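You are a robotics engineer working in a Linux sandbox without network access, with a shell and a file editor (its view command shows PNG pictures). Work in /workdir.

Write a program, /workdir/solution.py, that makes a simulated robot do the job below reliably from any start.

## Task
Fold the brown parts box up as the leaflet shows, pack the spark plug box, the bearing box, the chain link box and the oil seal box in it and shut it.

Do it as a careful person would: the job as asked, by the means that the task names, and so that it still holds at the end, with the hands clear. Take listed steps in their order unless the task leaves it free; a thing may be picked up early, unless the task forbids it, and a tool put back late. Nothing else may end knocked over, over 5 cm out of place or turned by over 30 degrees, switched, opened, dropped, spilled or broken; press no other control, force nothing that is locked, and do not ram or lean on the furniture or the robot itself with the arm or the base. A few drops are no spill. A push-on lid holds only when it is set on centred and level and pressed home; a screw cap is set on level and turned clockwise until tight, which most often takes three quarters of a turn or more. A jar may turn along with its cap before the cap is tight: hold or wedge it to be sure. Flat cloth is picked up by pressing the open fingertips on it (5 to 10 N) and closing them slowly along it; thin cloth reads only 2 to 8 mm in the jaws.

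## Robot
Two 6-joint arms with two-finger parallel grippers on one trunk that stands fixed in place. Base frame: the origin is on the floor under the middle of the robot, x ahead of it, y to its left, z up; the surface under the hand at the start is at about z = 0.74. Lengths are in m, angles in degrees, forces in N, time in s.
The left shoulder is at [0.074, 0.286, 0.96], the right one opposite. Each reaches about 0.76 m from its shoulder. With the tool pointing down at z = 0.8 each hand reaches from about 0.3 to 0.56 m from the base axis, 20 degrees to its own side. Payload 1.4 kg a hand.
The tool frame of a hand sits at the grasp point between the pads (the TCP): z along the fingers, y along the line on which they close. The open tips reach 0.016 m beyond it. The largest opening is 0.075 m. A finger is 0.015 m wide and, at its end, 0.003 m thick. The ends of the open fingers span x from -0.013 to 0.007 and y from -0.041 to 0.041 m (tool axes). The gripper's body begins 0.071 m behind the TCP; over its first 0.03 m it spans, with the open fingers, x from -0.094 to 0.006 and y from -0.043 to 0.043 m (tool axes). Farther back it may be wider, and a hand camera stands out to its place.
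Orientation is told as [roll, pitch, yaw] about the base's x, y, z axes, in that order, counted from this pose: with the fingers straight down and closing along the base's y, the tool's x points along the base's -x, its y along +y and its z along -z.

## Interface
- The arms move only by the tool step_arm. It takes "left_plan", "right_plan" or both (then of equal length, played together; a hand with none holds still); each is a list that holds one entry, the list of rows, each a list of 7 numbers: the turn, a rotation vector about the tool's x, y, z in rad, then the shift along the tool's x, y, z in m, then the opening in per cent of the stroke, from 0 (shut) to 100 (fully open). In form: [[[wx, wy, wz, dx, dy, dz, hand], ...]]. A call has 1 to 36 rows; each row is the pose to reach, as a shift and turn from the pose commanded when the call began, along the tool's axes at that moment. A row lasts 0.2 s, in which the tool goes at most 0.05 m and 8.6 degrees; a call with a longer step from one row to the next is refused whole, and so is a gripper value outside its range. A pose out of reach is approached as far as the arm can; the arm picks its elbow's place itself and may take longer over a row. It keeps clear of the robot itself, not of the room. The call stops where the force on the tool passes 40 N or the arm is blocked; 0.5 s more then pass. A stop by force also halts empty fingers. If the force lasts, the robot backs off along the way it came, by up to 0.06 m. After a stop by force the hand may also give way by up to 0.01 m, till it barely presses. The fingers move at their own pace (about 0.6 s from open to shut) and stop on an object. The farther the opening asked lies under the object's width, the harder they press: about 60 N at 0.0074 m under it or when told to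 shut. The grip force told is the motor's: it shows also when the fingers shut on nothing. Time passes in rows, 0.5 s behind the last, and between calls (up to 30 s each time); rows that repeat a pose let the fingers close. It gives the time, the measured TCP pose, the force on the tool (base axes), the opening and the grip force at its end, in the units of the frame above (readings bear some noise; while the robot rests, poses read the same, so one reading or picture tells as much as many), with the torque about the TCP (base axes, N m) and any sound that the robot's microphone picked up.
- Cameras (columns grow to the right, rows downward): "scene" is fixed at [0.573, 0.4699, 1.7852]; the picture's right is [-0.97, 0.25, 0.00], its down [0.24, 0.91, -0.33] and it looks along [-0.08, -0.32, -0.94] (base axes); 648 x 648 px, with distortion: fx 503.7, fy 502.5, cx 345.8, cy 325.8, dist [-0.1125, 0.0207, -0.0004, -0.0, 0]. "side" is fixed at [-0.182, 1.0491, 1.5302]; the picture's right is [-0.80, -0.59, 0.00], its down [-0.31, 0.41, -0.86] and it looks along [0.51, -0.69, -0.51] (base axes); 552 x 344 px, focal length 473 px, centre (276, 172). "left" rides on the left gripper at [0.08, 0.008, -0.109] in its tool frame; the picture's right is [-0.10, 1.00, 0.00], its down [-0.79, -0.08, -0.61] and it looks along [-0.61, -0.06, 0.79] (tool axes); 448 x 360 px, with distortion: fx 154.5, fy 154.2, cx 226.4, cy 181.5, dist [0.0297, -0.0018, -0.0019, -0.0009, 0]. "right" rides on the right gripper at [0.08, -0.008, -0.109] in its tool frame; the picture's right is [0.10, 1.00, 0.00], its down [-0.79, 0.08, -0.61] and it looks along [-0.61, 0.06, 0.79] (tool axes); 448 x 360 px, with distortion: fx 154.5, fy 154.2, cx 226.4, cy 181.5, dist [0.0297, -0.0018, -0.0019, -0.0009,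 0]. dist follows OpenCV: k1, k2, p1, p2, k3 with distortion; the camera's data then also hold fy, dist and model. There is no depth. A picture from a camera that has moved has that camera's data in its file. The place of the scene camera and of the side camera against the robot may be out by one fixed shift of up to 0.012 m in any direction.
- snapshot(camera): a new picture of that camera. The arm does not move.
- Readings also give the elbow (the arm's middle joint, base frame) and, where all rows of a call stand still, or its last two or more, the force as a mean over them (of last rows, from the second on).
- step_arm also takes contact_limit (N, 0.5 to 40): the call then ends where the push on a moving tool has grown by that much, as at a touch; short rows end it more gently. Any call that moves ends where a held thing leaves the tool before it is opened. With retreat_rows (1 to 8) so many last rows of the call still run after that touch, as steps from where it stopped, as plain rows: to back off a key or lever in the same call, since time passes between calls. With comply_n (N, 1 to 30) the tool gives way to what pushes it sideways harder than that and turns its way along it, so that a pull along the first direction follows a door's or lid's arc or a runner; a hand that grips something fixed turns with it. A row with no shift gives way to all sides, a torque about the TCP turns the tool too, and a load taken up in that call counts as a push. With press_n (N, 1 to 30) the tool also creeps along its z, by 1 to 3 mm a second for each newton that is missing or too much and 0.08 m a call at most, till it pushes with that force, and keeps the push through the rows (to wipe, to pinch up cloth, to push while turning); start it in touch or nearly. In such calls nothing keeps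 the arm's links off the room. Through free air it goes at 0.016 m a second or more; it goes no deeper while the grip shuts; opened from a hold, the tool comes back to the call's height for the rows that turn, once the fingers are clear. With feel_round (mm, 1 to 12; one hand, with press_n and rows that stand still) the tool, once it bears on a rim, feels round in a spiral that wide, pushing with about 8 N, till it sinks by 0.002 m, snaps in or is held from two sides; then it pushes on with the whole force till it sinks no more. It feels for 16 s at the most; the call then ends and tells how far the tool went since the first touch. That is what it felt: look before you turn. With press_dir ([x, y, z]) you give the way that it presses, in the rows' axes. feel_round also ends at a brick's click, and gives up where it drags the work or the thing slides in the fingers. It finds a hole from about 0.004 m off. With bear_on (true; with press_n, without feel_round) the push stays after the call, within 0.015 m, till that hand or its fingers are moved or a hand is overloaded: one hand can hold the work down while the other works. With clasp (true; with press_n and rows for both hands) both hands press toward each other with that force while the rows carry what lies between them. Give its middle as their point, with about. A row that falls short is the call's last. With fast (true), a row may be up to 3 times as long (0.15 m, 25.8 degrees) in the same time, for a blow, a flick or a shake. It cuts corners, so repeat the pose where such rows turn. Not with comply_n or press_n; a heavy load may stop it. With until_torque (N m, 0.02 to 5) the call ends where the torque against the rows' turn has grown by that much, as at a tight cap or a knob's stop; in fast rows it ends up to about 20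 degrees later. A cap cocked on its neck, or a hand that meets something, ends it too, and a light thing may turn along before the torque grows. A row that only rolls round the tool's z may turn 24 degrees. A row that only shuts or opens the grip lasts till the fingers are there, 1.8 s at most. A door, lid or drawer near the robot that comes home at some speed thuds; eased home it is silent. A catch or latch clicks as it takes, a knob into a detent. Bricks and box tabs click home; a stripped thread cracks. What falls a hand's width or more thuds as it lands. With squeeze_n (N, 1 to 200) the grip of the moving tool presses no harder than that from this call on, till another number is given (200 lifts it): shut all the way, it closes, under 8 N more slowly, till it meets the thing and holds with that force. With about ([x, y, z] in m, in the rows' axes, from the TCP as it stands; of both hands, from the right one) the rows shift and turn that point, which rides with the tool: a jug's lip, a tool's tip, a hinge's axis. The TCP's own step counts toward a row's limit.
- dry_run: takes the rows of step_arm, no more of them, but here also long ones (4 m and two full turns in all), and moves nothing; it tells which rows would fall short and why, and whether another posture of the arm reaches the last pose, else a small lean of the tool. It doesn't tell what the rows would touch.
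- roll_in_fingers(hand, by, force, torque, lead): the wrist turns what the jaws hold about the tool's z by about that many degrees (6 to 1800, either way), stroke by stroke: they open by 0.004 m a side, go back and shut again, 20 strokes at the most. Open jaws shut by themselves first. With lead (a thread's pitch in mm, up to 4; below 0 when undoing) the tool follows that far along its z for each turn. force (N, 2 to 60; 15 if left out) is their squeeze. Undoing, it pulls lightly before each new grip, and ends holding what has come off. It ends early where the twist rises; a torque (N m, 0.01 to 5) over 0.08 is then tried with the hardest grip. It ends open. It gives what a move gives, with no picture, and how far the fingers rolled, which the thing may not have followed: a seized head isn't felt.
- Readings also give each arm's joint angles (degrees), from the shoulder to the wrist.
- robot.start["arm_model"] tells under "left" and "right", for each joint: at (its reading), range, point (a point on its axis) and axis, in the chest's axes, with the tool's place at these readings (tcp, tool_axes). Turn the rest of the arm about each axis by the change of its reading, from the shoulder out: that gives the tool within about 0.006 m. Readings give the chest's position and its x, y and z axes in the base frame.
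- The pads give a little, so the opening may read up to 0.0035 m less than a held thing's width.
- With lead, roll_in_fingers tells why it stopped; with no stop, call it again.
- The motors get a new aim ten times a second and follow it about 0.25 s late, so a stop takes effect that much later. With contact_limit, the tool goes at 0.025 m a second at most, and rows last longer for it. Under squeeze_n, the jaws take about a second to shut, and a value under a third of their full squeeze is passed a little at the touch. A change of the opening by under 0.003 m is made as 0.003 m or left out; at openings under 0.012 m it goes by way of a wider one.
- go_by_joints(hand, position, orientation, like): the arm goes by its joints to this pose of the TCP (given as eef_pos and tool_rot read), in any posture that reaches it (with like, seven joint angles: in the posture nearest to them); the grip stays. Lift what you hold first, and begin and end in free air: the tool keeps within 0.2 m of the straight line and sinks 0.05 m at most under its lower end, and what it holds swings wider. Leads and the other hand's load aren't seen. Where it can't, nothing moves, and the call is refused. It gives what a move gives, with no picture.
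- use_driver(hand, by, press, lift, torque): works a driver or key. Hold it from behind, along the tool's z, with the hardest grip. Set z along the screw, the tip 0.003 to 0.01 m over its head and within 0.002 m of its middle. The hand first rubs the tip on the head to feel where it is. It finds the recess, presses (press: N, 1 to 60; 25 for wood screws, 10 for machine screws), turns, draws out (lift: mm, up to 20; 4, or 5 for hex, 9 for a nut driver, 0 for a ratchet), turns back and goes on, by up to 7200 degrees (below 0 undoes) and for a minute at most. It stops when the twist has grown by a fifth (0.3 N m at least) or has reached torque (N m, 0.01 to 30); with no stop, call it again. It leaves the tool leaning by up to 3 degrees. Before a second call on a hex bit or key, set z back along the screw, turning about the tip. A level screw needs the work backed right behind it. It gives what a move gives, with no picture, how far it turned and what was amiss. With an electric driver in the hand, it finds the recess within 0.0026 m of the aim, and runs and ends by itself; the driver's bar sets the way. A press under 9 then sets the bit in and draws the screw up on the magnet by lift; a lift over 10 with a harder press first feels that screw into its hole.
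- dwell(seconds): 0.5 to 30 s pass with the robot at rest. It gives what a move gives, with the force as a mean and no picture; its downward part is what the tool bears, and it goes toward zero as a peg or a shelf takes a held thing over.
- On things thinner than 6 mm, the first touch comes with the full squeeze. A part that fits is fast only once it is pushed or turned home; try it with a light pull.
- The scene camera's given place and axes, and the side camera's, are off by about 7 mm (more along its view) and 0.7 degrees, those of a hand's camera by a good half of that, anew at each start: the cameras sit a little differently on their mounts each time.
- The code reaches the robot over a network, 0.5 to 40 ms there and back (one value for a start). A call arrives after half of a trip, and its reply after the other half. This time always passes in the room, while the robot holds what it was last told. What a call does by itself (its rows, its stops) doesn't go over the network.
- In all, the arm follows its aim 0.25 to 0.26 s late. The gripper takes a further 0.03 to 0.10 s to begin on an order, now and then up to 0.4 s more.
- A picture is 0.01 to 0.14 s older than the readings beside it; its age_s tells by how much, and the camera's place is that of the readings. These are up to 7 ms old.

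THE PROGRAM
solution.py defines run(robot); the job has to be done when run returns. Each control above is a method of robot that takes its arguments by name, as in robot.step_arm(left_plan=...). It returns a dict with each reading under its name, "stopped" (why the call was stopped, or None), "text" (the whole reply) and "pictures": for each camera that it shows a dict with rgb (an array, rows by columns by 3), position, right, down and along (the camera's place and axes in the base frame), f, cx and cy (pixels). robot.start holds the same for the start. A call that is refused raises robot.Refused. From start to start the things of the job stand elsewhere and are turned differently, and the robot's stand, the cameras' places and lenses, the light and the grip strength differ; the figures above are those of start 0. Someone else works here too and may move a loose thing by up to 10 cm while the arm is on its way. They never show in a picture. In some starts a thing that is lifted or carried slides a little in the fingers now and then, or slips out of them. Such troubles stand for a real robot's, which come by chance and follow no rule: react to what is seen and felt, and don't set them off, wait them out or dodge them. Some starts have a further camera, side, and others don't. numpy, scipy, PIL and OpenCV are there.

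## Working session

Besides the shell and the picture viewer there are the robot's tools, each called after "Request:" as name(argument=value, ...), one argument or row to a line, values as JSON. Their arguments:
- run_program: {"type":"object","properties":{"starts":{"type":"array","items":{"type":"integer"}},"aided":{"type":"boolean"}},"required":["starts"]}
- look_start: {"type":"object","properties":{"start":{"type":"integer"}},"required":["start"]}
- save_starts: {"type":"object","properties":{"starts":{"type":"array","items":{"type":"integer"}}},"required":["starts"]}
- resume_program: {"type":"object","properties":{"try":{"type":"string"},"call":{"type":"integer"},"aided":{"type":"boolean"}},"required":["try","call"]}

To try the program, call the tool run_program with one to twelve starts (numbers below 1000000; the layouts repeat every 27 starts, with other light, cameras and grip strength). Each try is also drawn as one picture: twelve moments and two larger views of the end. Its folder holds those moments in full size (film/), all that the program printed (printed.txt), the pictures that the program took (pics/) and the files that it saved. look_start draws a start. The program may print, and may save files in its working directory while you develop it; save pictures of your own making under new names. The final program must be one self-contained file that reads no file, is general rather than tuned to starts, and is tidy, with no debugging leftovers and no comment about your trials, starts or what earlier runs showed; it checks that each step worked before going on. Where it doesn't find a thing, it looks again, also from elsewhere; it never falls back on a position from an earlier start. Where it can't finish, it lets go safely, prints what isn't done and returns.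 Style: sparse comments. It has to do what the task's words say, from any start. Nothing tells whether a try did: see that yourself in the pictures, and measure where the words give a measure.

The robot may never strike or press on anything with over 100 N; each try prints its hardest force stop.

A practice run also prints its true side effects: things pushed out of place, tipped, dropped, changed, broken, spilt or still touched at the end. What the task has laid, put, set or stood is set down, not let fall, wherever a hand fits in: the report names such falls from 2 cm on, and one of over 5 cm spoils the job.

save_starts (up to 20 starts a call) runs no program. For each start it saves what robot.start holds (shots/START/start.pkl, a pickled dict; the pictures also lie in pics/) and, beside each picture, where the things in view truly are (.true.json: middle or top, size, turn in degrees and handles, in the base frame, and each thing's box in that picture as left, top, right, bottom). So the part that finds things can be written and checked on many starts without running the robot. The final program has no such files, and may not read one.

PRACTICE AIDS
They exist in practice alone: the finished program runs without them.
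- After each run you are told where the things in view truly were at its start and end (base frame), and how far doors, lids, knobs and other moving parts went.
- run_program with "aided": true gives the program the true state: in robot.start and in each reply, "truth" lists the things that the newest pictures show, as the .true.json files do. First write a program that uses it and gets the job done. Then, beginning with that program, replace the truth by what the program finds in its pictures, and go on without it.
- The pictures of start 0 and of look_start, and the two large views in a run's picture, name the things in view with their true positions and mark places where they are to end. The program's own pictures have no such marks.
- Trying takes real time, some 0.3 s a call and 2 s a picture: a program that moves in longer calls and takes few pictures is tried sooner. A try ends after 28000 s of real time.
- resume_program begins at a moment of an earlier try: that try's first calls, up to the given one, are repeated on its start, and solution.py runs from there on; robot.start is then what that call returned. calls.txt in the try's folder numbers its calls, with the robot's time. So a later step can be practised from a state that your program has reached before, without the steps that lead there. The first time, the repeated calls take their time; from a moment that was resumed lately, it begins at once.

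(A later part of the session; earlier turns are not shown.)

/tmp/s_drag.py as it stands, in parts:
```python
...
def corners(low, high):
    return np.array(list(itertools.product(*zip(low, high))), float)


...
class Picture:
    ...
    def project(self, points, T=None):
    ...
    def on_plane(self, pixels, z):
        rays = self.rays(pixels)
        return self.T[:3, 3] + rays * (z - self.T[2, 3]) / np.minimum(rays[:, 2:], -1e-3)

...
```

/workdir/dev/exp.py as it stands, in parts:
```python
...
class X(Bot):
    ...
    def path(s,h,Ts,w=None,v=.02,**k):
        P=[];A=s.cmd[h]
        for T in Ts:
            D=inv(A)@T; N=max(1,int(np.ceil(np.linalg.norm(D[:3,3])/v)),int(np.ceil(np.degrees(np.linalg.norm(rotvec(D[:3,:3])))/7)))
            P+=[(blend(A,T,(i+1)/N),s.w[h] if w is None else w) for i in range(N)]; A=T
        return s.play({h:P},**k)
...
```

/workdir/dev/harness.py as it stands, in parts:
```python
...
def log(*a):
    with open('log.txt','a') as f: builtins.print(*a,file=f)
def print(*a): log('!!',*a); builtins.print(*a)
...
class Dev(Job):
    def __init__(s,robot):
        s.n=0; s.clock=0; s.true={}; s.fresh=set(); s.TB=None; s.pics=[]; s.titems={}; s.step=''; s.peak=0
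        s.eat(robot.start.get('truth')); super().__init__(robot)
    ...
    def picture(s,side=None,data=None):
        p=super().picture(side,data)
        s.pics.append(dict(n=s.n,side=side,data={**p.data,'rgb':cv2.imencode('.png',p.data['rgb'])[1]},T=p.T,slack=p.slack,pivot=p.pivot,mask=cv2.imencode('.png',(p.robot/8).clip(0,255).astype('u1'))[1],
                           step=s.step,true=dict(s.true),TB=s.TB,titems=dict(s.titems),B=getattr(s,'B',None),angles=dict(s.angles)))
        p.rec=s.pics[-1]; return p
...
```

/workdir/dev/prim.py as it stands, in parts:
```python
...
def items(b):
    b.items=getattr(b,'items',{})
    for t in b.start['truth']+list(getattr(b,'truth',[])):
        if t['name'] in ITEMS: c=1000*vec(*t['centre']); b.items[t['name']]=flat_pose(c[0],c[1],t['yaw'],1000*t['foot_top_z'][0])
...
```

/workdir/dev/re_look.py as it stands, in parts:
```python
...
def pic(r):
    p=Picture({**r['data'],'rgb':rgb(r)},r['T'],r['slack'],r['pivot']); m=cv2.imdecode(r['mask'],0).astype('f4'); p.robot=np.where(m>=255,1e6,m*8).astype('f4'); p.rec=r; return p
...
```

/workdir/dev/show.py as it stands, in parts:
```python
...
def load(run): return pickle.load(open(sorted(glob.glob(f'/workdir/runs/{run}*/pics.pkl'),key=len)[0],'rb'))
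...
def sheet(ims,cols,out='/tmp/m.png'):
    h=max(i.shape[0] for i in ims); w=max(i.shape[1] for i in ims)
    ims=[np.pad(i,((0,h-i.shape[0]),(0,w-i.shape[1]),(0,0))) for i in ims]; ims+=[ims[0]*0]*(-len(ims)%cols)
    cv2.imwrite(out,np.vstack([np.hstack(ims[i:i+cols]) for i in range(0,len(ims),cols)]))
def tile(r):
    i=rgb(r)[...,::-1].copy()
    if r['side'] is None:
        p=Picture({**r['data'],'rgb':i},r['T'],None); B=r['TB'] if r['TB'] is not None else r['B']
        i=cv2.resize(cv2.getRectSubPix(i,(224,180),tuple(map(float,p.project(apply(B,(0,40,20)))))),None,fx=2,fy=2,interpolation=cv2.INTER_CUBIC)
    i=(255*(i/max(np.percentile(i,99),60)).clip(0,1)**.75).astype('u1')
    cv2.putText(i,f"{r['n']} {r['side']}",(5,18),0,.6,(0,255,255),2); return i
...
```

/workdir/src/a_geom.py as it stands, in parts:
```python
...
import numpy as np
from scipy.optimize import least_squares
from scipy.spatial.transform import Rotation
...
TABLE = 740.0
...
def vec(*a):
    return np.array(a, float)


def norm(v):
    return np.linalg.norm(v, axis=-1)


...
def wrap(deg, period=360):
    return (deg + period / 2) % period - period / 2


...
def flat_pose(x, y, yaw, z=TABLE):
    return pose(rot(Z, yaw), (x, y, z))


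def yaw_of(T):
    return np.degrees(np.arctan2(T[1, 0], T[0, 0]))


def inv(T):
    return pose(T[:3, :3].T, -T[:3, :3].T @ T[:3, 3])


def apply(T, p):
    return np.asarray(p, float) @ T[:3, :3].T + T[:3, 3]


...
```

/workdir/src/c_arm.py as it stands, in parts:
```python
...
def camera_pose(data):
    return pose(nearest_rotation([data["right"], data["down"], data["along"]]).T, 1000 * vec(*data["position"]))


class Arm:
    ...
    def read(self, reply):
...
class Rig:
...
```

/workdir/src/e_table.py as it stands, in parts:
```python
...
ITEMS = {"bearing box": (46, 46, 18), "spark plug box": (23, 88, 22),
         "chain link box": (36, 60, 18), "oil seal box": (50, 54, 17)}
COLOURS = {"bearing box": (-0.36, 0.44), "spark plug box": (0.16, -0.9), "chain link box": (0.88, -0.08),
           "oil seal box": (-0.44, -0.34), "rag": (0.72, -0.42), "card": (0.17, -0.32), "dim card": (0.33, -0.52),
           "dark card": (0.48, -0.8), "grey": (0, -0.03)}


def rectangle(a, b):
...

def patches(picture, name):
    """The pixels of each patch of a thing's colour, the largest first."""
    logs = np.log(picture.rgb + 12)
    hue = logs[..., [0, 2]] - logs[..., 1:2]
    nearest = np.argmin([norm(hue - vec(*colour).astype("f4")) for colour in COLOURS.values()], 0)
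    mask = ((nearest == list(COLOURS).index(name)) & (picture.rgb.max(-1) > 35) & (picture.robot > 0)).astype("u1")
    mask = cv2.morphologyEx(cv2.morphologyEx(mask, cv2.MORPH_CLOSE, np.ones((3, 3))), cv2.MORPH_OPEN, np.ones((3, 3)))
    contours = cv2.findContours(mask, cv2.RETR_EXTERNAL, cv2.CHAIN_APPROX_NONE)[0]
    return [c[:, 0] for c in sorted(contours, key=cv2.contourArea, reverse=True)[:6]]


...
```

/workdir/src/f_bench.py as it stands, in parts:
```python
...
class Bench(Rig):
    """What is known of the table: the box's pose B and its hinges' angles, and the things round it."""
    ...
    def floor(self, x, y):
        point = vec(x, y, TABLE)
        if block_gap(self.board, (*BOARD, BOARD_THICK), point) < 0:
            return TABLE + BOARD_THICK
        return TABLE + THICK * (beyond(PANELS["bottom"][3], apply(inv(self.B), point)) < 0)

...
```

View /tmp/m.png

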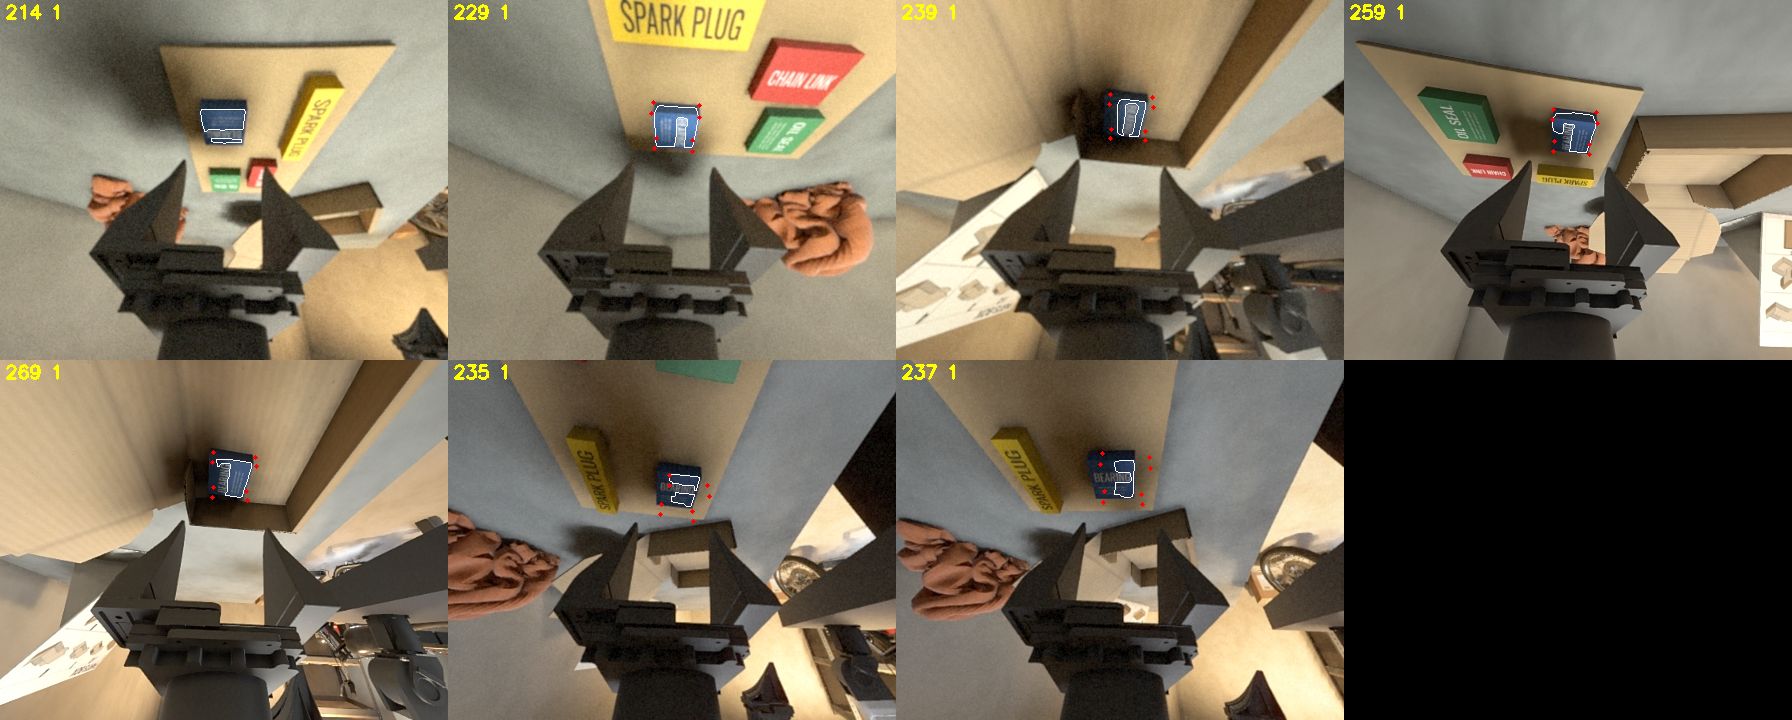

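```bash
cd /workdir && cp src/e_table.py /tmp/e_table_old.py && python - <<'E'
s=open('/workdir/src/e_table.py').read()
a=s.index('def patches(')
s=s[:a]+'''def likeness(picture, name):
    """For each pixel, from -1 to 1, how much more it has a thing's colour than any other."""
    logs = np.log(picture.rgb + 10)
    hue = logs[..., [0, 2]] - logs[..., 1:2]
    colours = {key: vec(*colour).astype("f4") for key, colour in COLOURS.items()}
    own = colours.pop(name)
    nearest = own * (hue @ own / (own @ own)).clip(PALEST.get(name, 1), 1.5)[..., None]
    other = np.min([norm(hue - colour) for colour in colours.values()], 0)
    return ((other - norm(hue - nearest)) / 0.12).clip(-1, 1) * (picture.robot > 1e5)


def patches(like):
    """The outlines of the patches of a colour, the largest first."""
    mask = cv2.morphologyEx((cv2.GaussianBlur(like, (0, 0), 1.2) > 0.25).astype("u1"), cv2.MORPH_CLOSE, np.ones((3, 3)))
    contours = cv2.findContours(mask, cv2.RETR_EXTERNAL, cv2.CHAIN_APPROX_NONE)[0]
    return [c[:, 0] for c in sorted(contours, key=cv2.contourArea, reverse=True)[:8]]


def find_rag(picture):
    """A sphere round the rag, if there is one."""
    for patch in patches(likeness(picture, "rag"))[:1]:
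        (x, y), radius = cv2.minEnclosingCircle(picture.on_plane(patch, TABLE + 20)[:, :2].astype("f4"))
        if 60 < radius < 220:
            return vec(x, y, TABLE, 0.9 * radius)
    return vec(0, 0, 0, 0)


def find_item(picture, name, floor, near=None):
    """The pose and the extents (short, long, high) of a small box that lies on whatever has the height floor(x, y)."""
    like, (a, b, c), found = likeness(picture, name), ITEMS[name], []
    for patch in patches(like):
        middle = (patch.min(0) + patch.max(0)) // 2
        x, y, z = picture.on_plane(middle, TABLE + 20)[0]
        scale = picture.focal[0] / norm(picture.T[:3, 3] - (x, y, z))
        area = cv2.contourArea(cv2.convexHull(patch)) / scale ** 2
        if not (0.25 * a * c < area < 8 * a * b and 150 < x < 850 and abs(y) < 650) or (near is not None and norm(near[:2] - (x, y)) > 130):
            continue
        low = (middle - 1.3 * b * scale).astype(int).clip(0)
        window = like[low[1]:middle[1] + int(1.3 * b * scale), low[0]:middle[0] + int(1.3 * b * scale)]
        for size, likely in (((a, b, c), 1), ((c, b, a), 0.85), ((c, a, b), 0.75)):
            shape = corners((-size[0] / 2, -size[1] / 2, 0), (size[0] / 2, size[1] / 2, size[2]))

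            def cover(u):
                hull = cv2.convexHull((16 * (picture.project(apply(flat_pose(*u, floor(x, y)), shape)) - low)).astype("i4"))
                return cv2.fillConvexPoly(np.zeros(window.shape, "u1"), hull, 255, cv2.LINE_AA, 4)

            def misfit(u):
                return -(cover(u) * window).sum() / 255

            start = min((vec(x, y, yaw) for yaw in range(0, 180, 15)), key=misfit)
            for step in (8, 3):
                simplex = start + np.vstack([np.zeros(3), np.diag([step, step, 2 * step])])
                start = minimize(misfit, start, method="Nelder-Mead", options={"initial_simplex": simplex, "xatol": 0.4, "fatol": 9}).x
            inside = cover(start)
            ring = cv2.dilate(inside, np.ones((3, 3)), iterations=max(2, int(8 * scale))) - inside
            contrast = (inside * window).sum() / inside.sum() - (ring * window.clip(0)).sum() / ring.sum()
            found.append((-likely * misfit(start) / scale ** 2 * (contrast > 0.3), flat_pose(*start, floor(x, y)), vec(*size), contrast))
    fit, *item = max(found, key=lambda f: f[0], default=[0])
    return item if fit > 0.25 * a * b else None
'''
s=s.replace('''"grey": (0, -0.03)}
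''','''"grey": (0, -0.03)}
PALEST = {"bearing box": 0.5, "oil seal box": 0.6, "chain link box": 0.7}
''')
open('/workdir/src/e_table.py','w').write(s)
E
sed -i 's/from scipy.optimize import least_squares/from scipy.optimize import least_squares, minimize/' src/a_geom.py
cat > dev/items_test.py <<'E'
import sys,time,json; sys.path[:0]=['/workdir/dev','/workdir/src']
from re_look import *
mode=sys.argv[1]; ims=[]
def mark(i,p,it,k=1,o=0):
    c=p.project(apply(it[0],corners((-it[1][0]/2,-it[1][1]/2,0),(it[1][0]/2,it[1][1]/2,it[1][2]))))
    cv2.polylines(i,[cv2.convexHull((((c+.5)*k-o)*16).astype('i4'))],True,(255,255,255),1,cv2.LINE_AA,4)
if mode=='scene':
  for s in range(40):
    st=pickle.load(open(f'/workdir/shots/{s}/start.pkl','rb')); tr=json.load(open(glob.glob(f'/workdir/shots/{s}/pics/*scene*.true.json')[0])); tr=tr if isinstance(tr,list) else [v for v in tr.values() if isinstance(v,list)][0]
    class Rb: start=st
    b=Bench.__new__(Bench); Rig.__init__(b,Rb); b.scene=camera_pose(st['pictures']['scene']); p=b.picture(data=st['pictures']['scene']); D={}; t0=time.time()
    for t in tr:
        if t['name'] in ITEMS:
            it=find_item(p,t['name'],lambda x,y:749); D[t['name']]=it and np.r_[it[0][:2,3]-1000*vec(*t['centre'][:2]),wrap(yaw_of(it[0])-t['yaw'],90),it[1][2]>25,it[2]]
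    V=np.array([v for v in D.values() if v is not None]); m=np.median(V,0) if len(V) else 0
    print(s,*[f'{k[:4]}:'+('NONE' if v is None else f'{norm(v[:2]-m[:2]):.0f},{v[2]:.0f},c{v[4]:.1f}'+'UP'*int(v[3])) for k,v in D.items()],find_rag(p)[[0,1,3]].round(),round(time.time()-t0,1))
else:
  for run in sys.argv[2:]:
    for r in load(run):
        if r['step'].startswith('pack') and r['side']==1 and 'fitB' not in r:
            p=pic(r); i=tile(r); D=r['B']@inv(r['TB']); o=[]
            for n,t in r['titems'].items():
                px=p.project(apply(D@t,9*Z))
                if not(20<px[0]<428 and 15<px[1]<170): continue
                it=find_item(p,n,lambda x,y:t[2,3],t[:3,3]); o.append(f'{n[:4]}:'+('NONE' if not it else f'{(it[0]-D@t)[:2,3].round()},{wrap(yaw_of(it[0])-yaw_of(D@t),90):.0f},c{it[2]:.1f}'+'UP'*int(it[1][2]>25)))
                if it: mark(i,p,it)
            print(run,r['n'],*o); ims.append(i[:200])
  sheet(ims,4)
E
python dev/items_test.py scene; python dev/items_test.py hand 066_start0 066_start19 067_start1 067_start3 067_start8 067_start11 067_start12
```

```text
0 spar:0,1,c0.7 bear:2,12,c0.5 chai:NONE oil :3,4,c0.6 [ 867. -214.  114.] 0.2
1 spar:0,1,c0.8 bear:1,10,c0.5 chai:1,7,c0.4 oil :1,4,c0.6 [ 841. -218.  114.] 0.2
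2 spar:0,2,c0.7 bear:0,5,c0.6 chai:2,2,c0.6 oil :1,-1,c0.7 [ 899. -135.  119.] 0.2
3 spar:0,-0,c0.8 bear:0,-11,c0.5 chai:NONE oil :NONE [0. 0. 0.] 0.2
4 spar:2,-3,c0.7 bear:4,-2,c0.5 chai:6,1,c0.5UP oil :1,-0,c0.5 [ 868. -114.  119.] 0.2
5 spar:1,-2,c0.5 bear:7,-5,c0.5UP chai:1,-1,c0.6 oil :2,6,c0.7 [823. -26. 118.] 0.2
6 spar:1,2,c0.7 bear:2,7,c0.6 chai:2,-1,c0.6 oil :3,-2,c0.7 [ 841. -122.  131.] 0.2
7 spar:NONE bear:NONE chai:NONE oil :0,7,c0.6 [878. -43. 124.] 0.2
8 spar:3,0,c0.6 bear:1,7,c0.6 chai:1,2,c0.6 oil :3,-1,c0.6 [ 857. -182.  113.] 0.2
9 spar:2,-0,c0.7 bear:2,-5,c0.5 chai:4,-4,c0.4 oil :1,-6,c0.6 [ 923. -217.  120.] 0.2
10 spar:1,2,c0.6 bear:3,-14,c0.5 chai:7,4,c0.4UP oil :4,-2,c0.5 [ 868. -114.  119.] 0.2
11 spar:1,-2,c0.6 bear:10,-3,c0.7UP chai:1,-6,c0.4 oil :1,-2,c0.7 [ 841. -171.  108.] 0.2
12 spar:2,3,c0.5 bear:1,-3,c0.7 chai:NONE oil :0,-1,c0.8 [805. -79.  63.] 0.2
13 spar:1,-0,c0.6 bear:1,-4,c0.5 chai:2,-1,c0.6UP oil :1,-5,c0.7 [ 940. -161.  109.] 0.2
14 spar:1,-1,c0.5 bear:2,-4,c0.6 chai:1,-2,c0.7 oil :1,-3,c0.7 [ 888. -173.  125.] 0.2
15 spar:0,2,c0.7 bear:1,10,c0.5 chai:3,-1,c0.5UP oil :1,7,c0.6 [817. -92. 101.] 0.2
16 spar:NONE bear:NONE chai:3,1,c0.7UP oil :3,7,c0.6 [ 946. -134.  131.] 0.2
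17 spar:2,2,c0.6 bear:1,-10,c0.5 chai:0,3,c0.5 oil :1,-5,c0.7 [0. 0. 0.] 0.2
18 spar:0,1,c0.6 bear:1,7,c0.6 chai:1,-0,c0.7 oil :1,2,c0.7 [ 909. -213.  111.] 0.2
19 spar:1,2,c0.7 bear:1,5,c0.6 chai:1,2,c0.6 oil :1,5,c0.7 [ 824. -243.  115.] 0.2
20 spar:NONE bear:3,-0,c0.5 chai:1,3,c0.5 oil :0,-1,c0.7 [ 870. -113.  104.] 0.2
21 spar:2,-1,c0.7 bear:1,-7,c0.6 chai:2,-5,c0.5 oil :1,-3,c0.7 [846. -52. 110.] 0.2
22 spar:1,0,c0.8 bear:1,-3,c0.6 chai:1,-0,c0.6 oil :2,-1,c0.7 [836. -58. 121.] 0.2
23 spar:1,-2,c0.7 bear:1,-7,c0.6 chai:4,2,c0.7UP oil :1,-2,c0.8 [0. 0. 0.] 0.2
24 spar:NONE bear:NONE chai:2,-4,c0.4UP oil :2,-1,c0.6 [865.  -3. 126.] 0.1
25 spar:NONE bear:4,2,c0.4 chai:0,1,c0.5 oil :1,-9,c0.6 [828. -86.  94.] 0.2
26 spar:0,-1,c0.7 bear:1,-4,c0.6 chai:2,-1,c0.5 oil :0,-0,c0.7 [876. -48. 100.] 0.2
27 spar:1,1,c0.7 bear:1,-0,c0.7 chai:0,-3,c0.6 oil :0,-1,c0.8 [ 859. -171.   73.] 0.2
28 spar:1,0,c0.8 bear:1,6,c0.6 chai:1,2,c0.6 oil :3,5,c0.7 [ 777. -231.  109.] 0.2
29 spar:0,1,c0.7 bear:2,7,c0.5 chai:2,-0,c0.6 oil :1,0,c0.7 [ 877. -128.  115.] 0.2
30 spar:0,-0,c0.8 bear:NONE chai:NONE oil :NONE [ 819. -132.  116.] 0.2
31 spar:1,-2,c0.7 bear:2,8,c0.5 chai:3,3,c0.6UP oil :2,-0,c0.7 [ 880. -105.   87.] 0.2
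32 spar:1,-2,c0.6 bear:1,-11,c0.5 chai:8,23,c0.7UP oil :3,-8,c0.6 [830. -29. 126.] 0.2
33 spar:2,3,c0.6 bear:5,-2,c0.5 chai:4,1,c0.7 oil :NONE [ 864. -132.  122.] 0.2
34 spar:1,2,c0.6 bear:0,-5,c0.6 chai:NONE oil :3,-2,c0.6 [832.   1. 108.] 0.2
35 spar:0,1,c0.5 bear:2,6,c0.6 chai:0,1,c0.6 oil :2,3,c0.7 [ 876. -175.  113.] 0.2
36 spar:1,-2,c0.4 bear:NONE chai:0,-4,c0.5 oil :2,1,c0.9 [0. 0. 0.] 0.2
37 spar:0,2,c0.7 bear:0,9,c0.5 chai:3,1,c0.4UP oil :3,5,c0.7 [0. 0. 0.] 0.2
38 spar:NONE bear:0,4,c0.7UP chai:6,-20,c0.5UP oil :11,3,c0.6 [ 890. -173.  115.] 0.2
39 spar:1,-1,c0.7 bear:0,-7,c0.6 chai:NONE oil :2,2,c0.4 [854. -97. 108.] 0.2
066_start0 214 bear:[8. 1.],0,c0.6 chai:[-3.  1.],3,c0.6 oil :[6. 1.],2,c0.6
066_start0 224 bear:[-0.  2.],-0,c0.6
066_start0 226 spar:[ 9. -6.],-1,c0.9
066_start0 236 spar:[-2. -0.],0,c0.6 bear:[-1.  1.],-2,c0.4
066_start0 238 chai:[ 9. -7.],1,c0.6 oil :[ 7. -6.],1,c0.7
066_start0 248 spar:[-5.  3.],3,c0.6 bear:[-2. 11.],7,c0.4 chai:[-2.  2.],3,c0.7
066_start0 250 oil :[ 7. -3.],1,c0.7
066_start0 260 spar:[-1. 16.],-1,c0.7 bear:[3. 7.],1,c0.4 chai:[-1. -1.],-1,c0.6 oil :[-1.  4.],0,c0.6
066_start19 237 spar:[-3. -2.],3,c0.7 bear:[-2. -0.],0,c0.6
066_start19 245
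067_start1 214 spar:[ 4. -4.],3,c0.8 bear:[ 6. -3.],1,c0.5
067_start1 229 bear:[ 3. -3.],0,c0.7 chai:[ 4. -1.],-2,c0.4 oil :[ 2. -4.],2,c0.6
067_start1 239 bear:[0. 4.],-1,c0.5
067_start3 259 bear:[ 6. -1.],1,c0.7 chai:[13. -1.],-2,c0.6 oil :[ 7. -2.],-0,c0.8
067_start3 269 bear:[-4.  5.],-2,c0.7
067_start8 279 bear:[ 2. -8.],0,c0.4 chai:[1. 1.],-2,c0.4 oil :[ 2. -4.],1,c0.7
067_start11 286 bear:[ 9. -7.],2,c0.6 chai:[ 3. -2.],6,c0.6 oil :[ 7. -8.],3,c0.6
067_start11 296 bear:[-1.  7.],-0,c0.7
067_start12 235 spar:[-1.  0.],-1,c0.5 bear:[-2. -3.],1,c0.5
067_start12 237 spar:[-4. -1.],-2,c0.7 bear:[-3. -4.],1,c0.5
```

View /tmp/m.png

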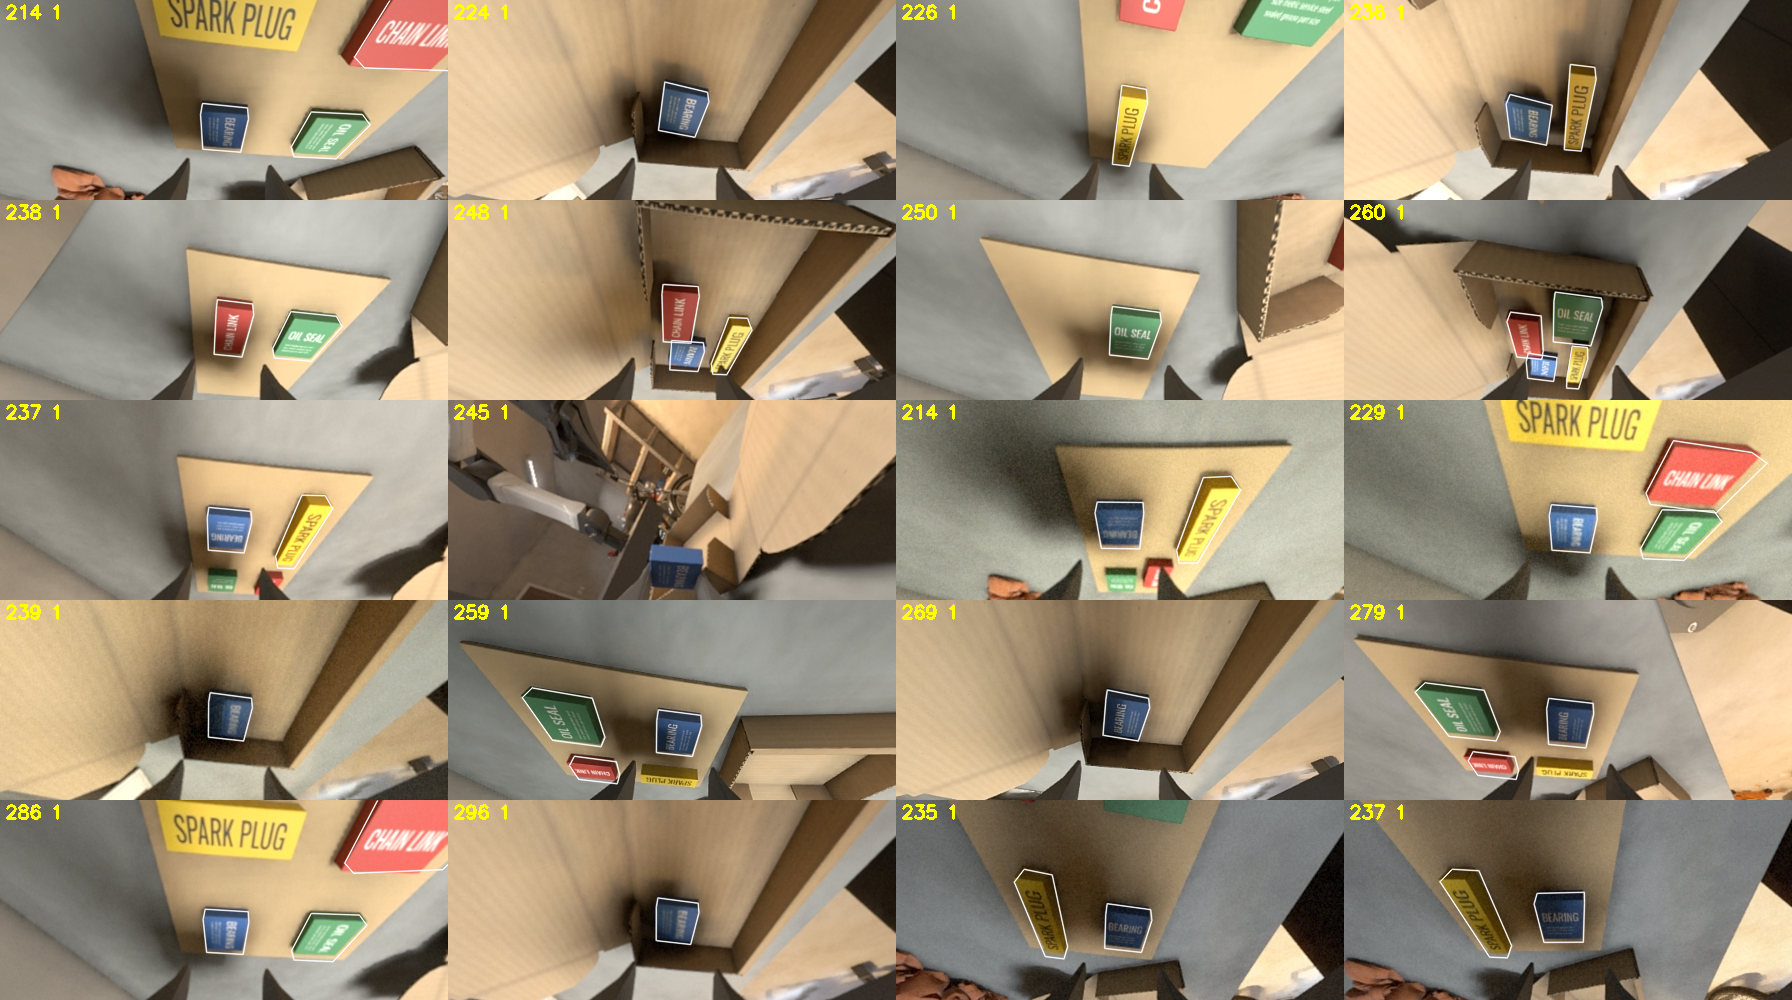

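```bash
cd /workdir && wc -l src/* && cat src/a_geom.py src/b_card.py src/c_arm.py
```

```text
      0 src/__pycache__
    110 src/a_geom.py
     68 src/b_card.py
    302 src/c_arm.py
    269 src/d_eye.py
    108 src/e_table.py
    211 src/f_bench.py
    140 src/g_place.py
    199 src/h_fold.py
    200 src/i_shut.py
    102 src/j_run.py
   1709 totalwc: src/__pycache__: Is a directory
```

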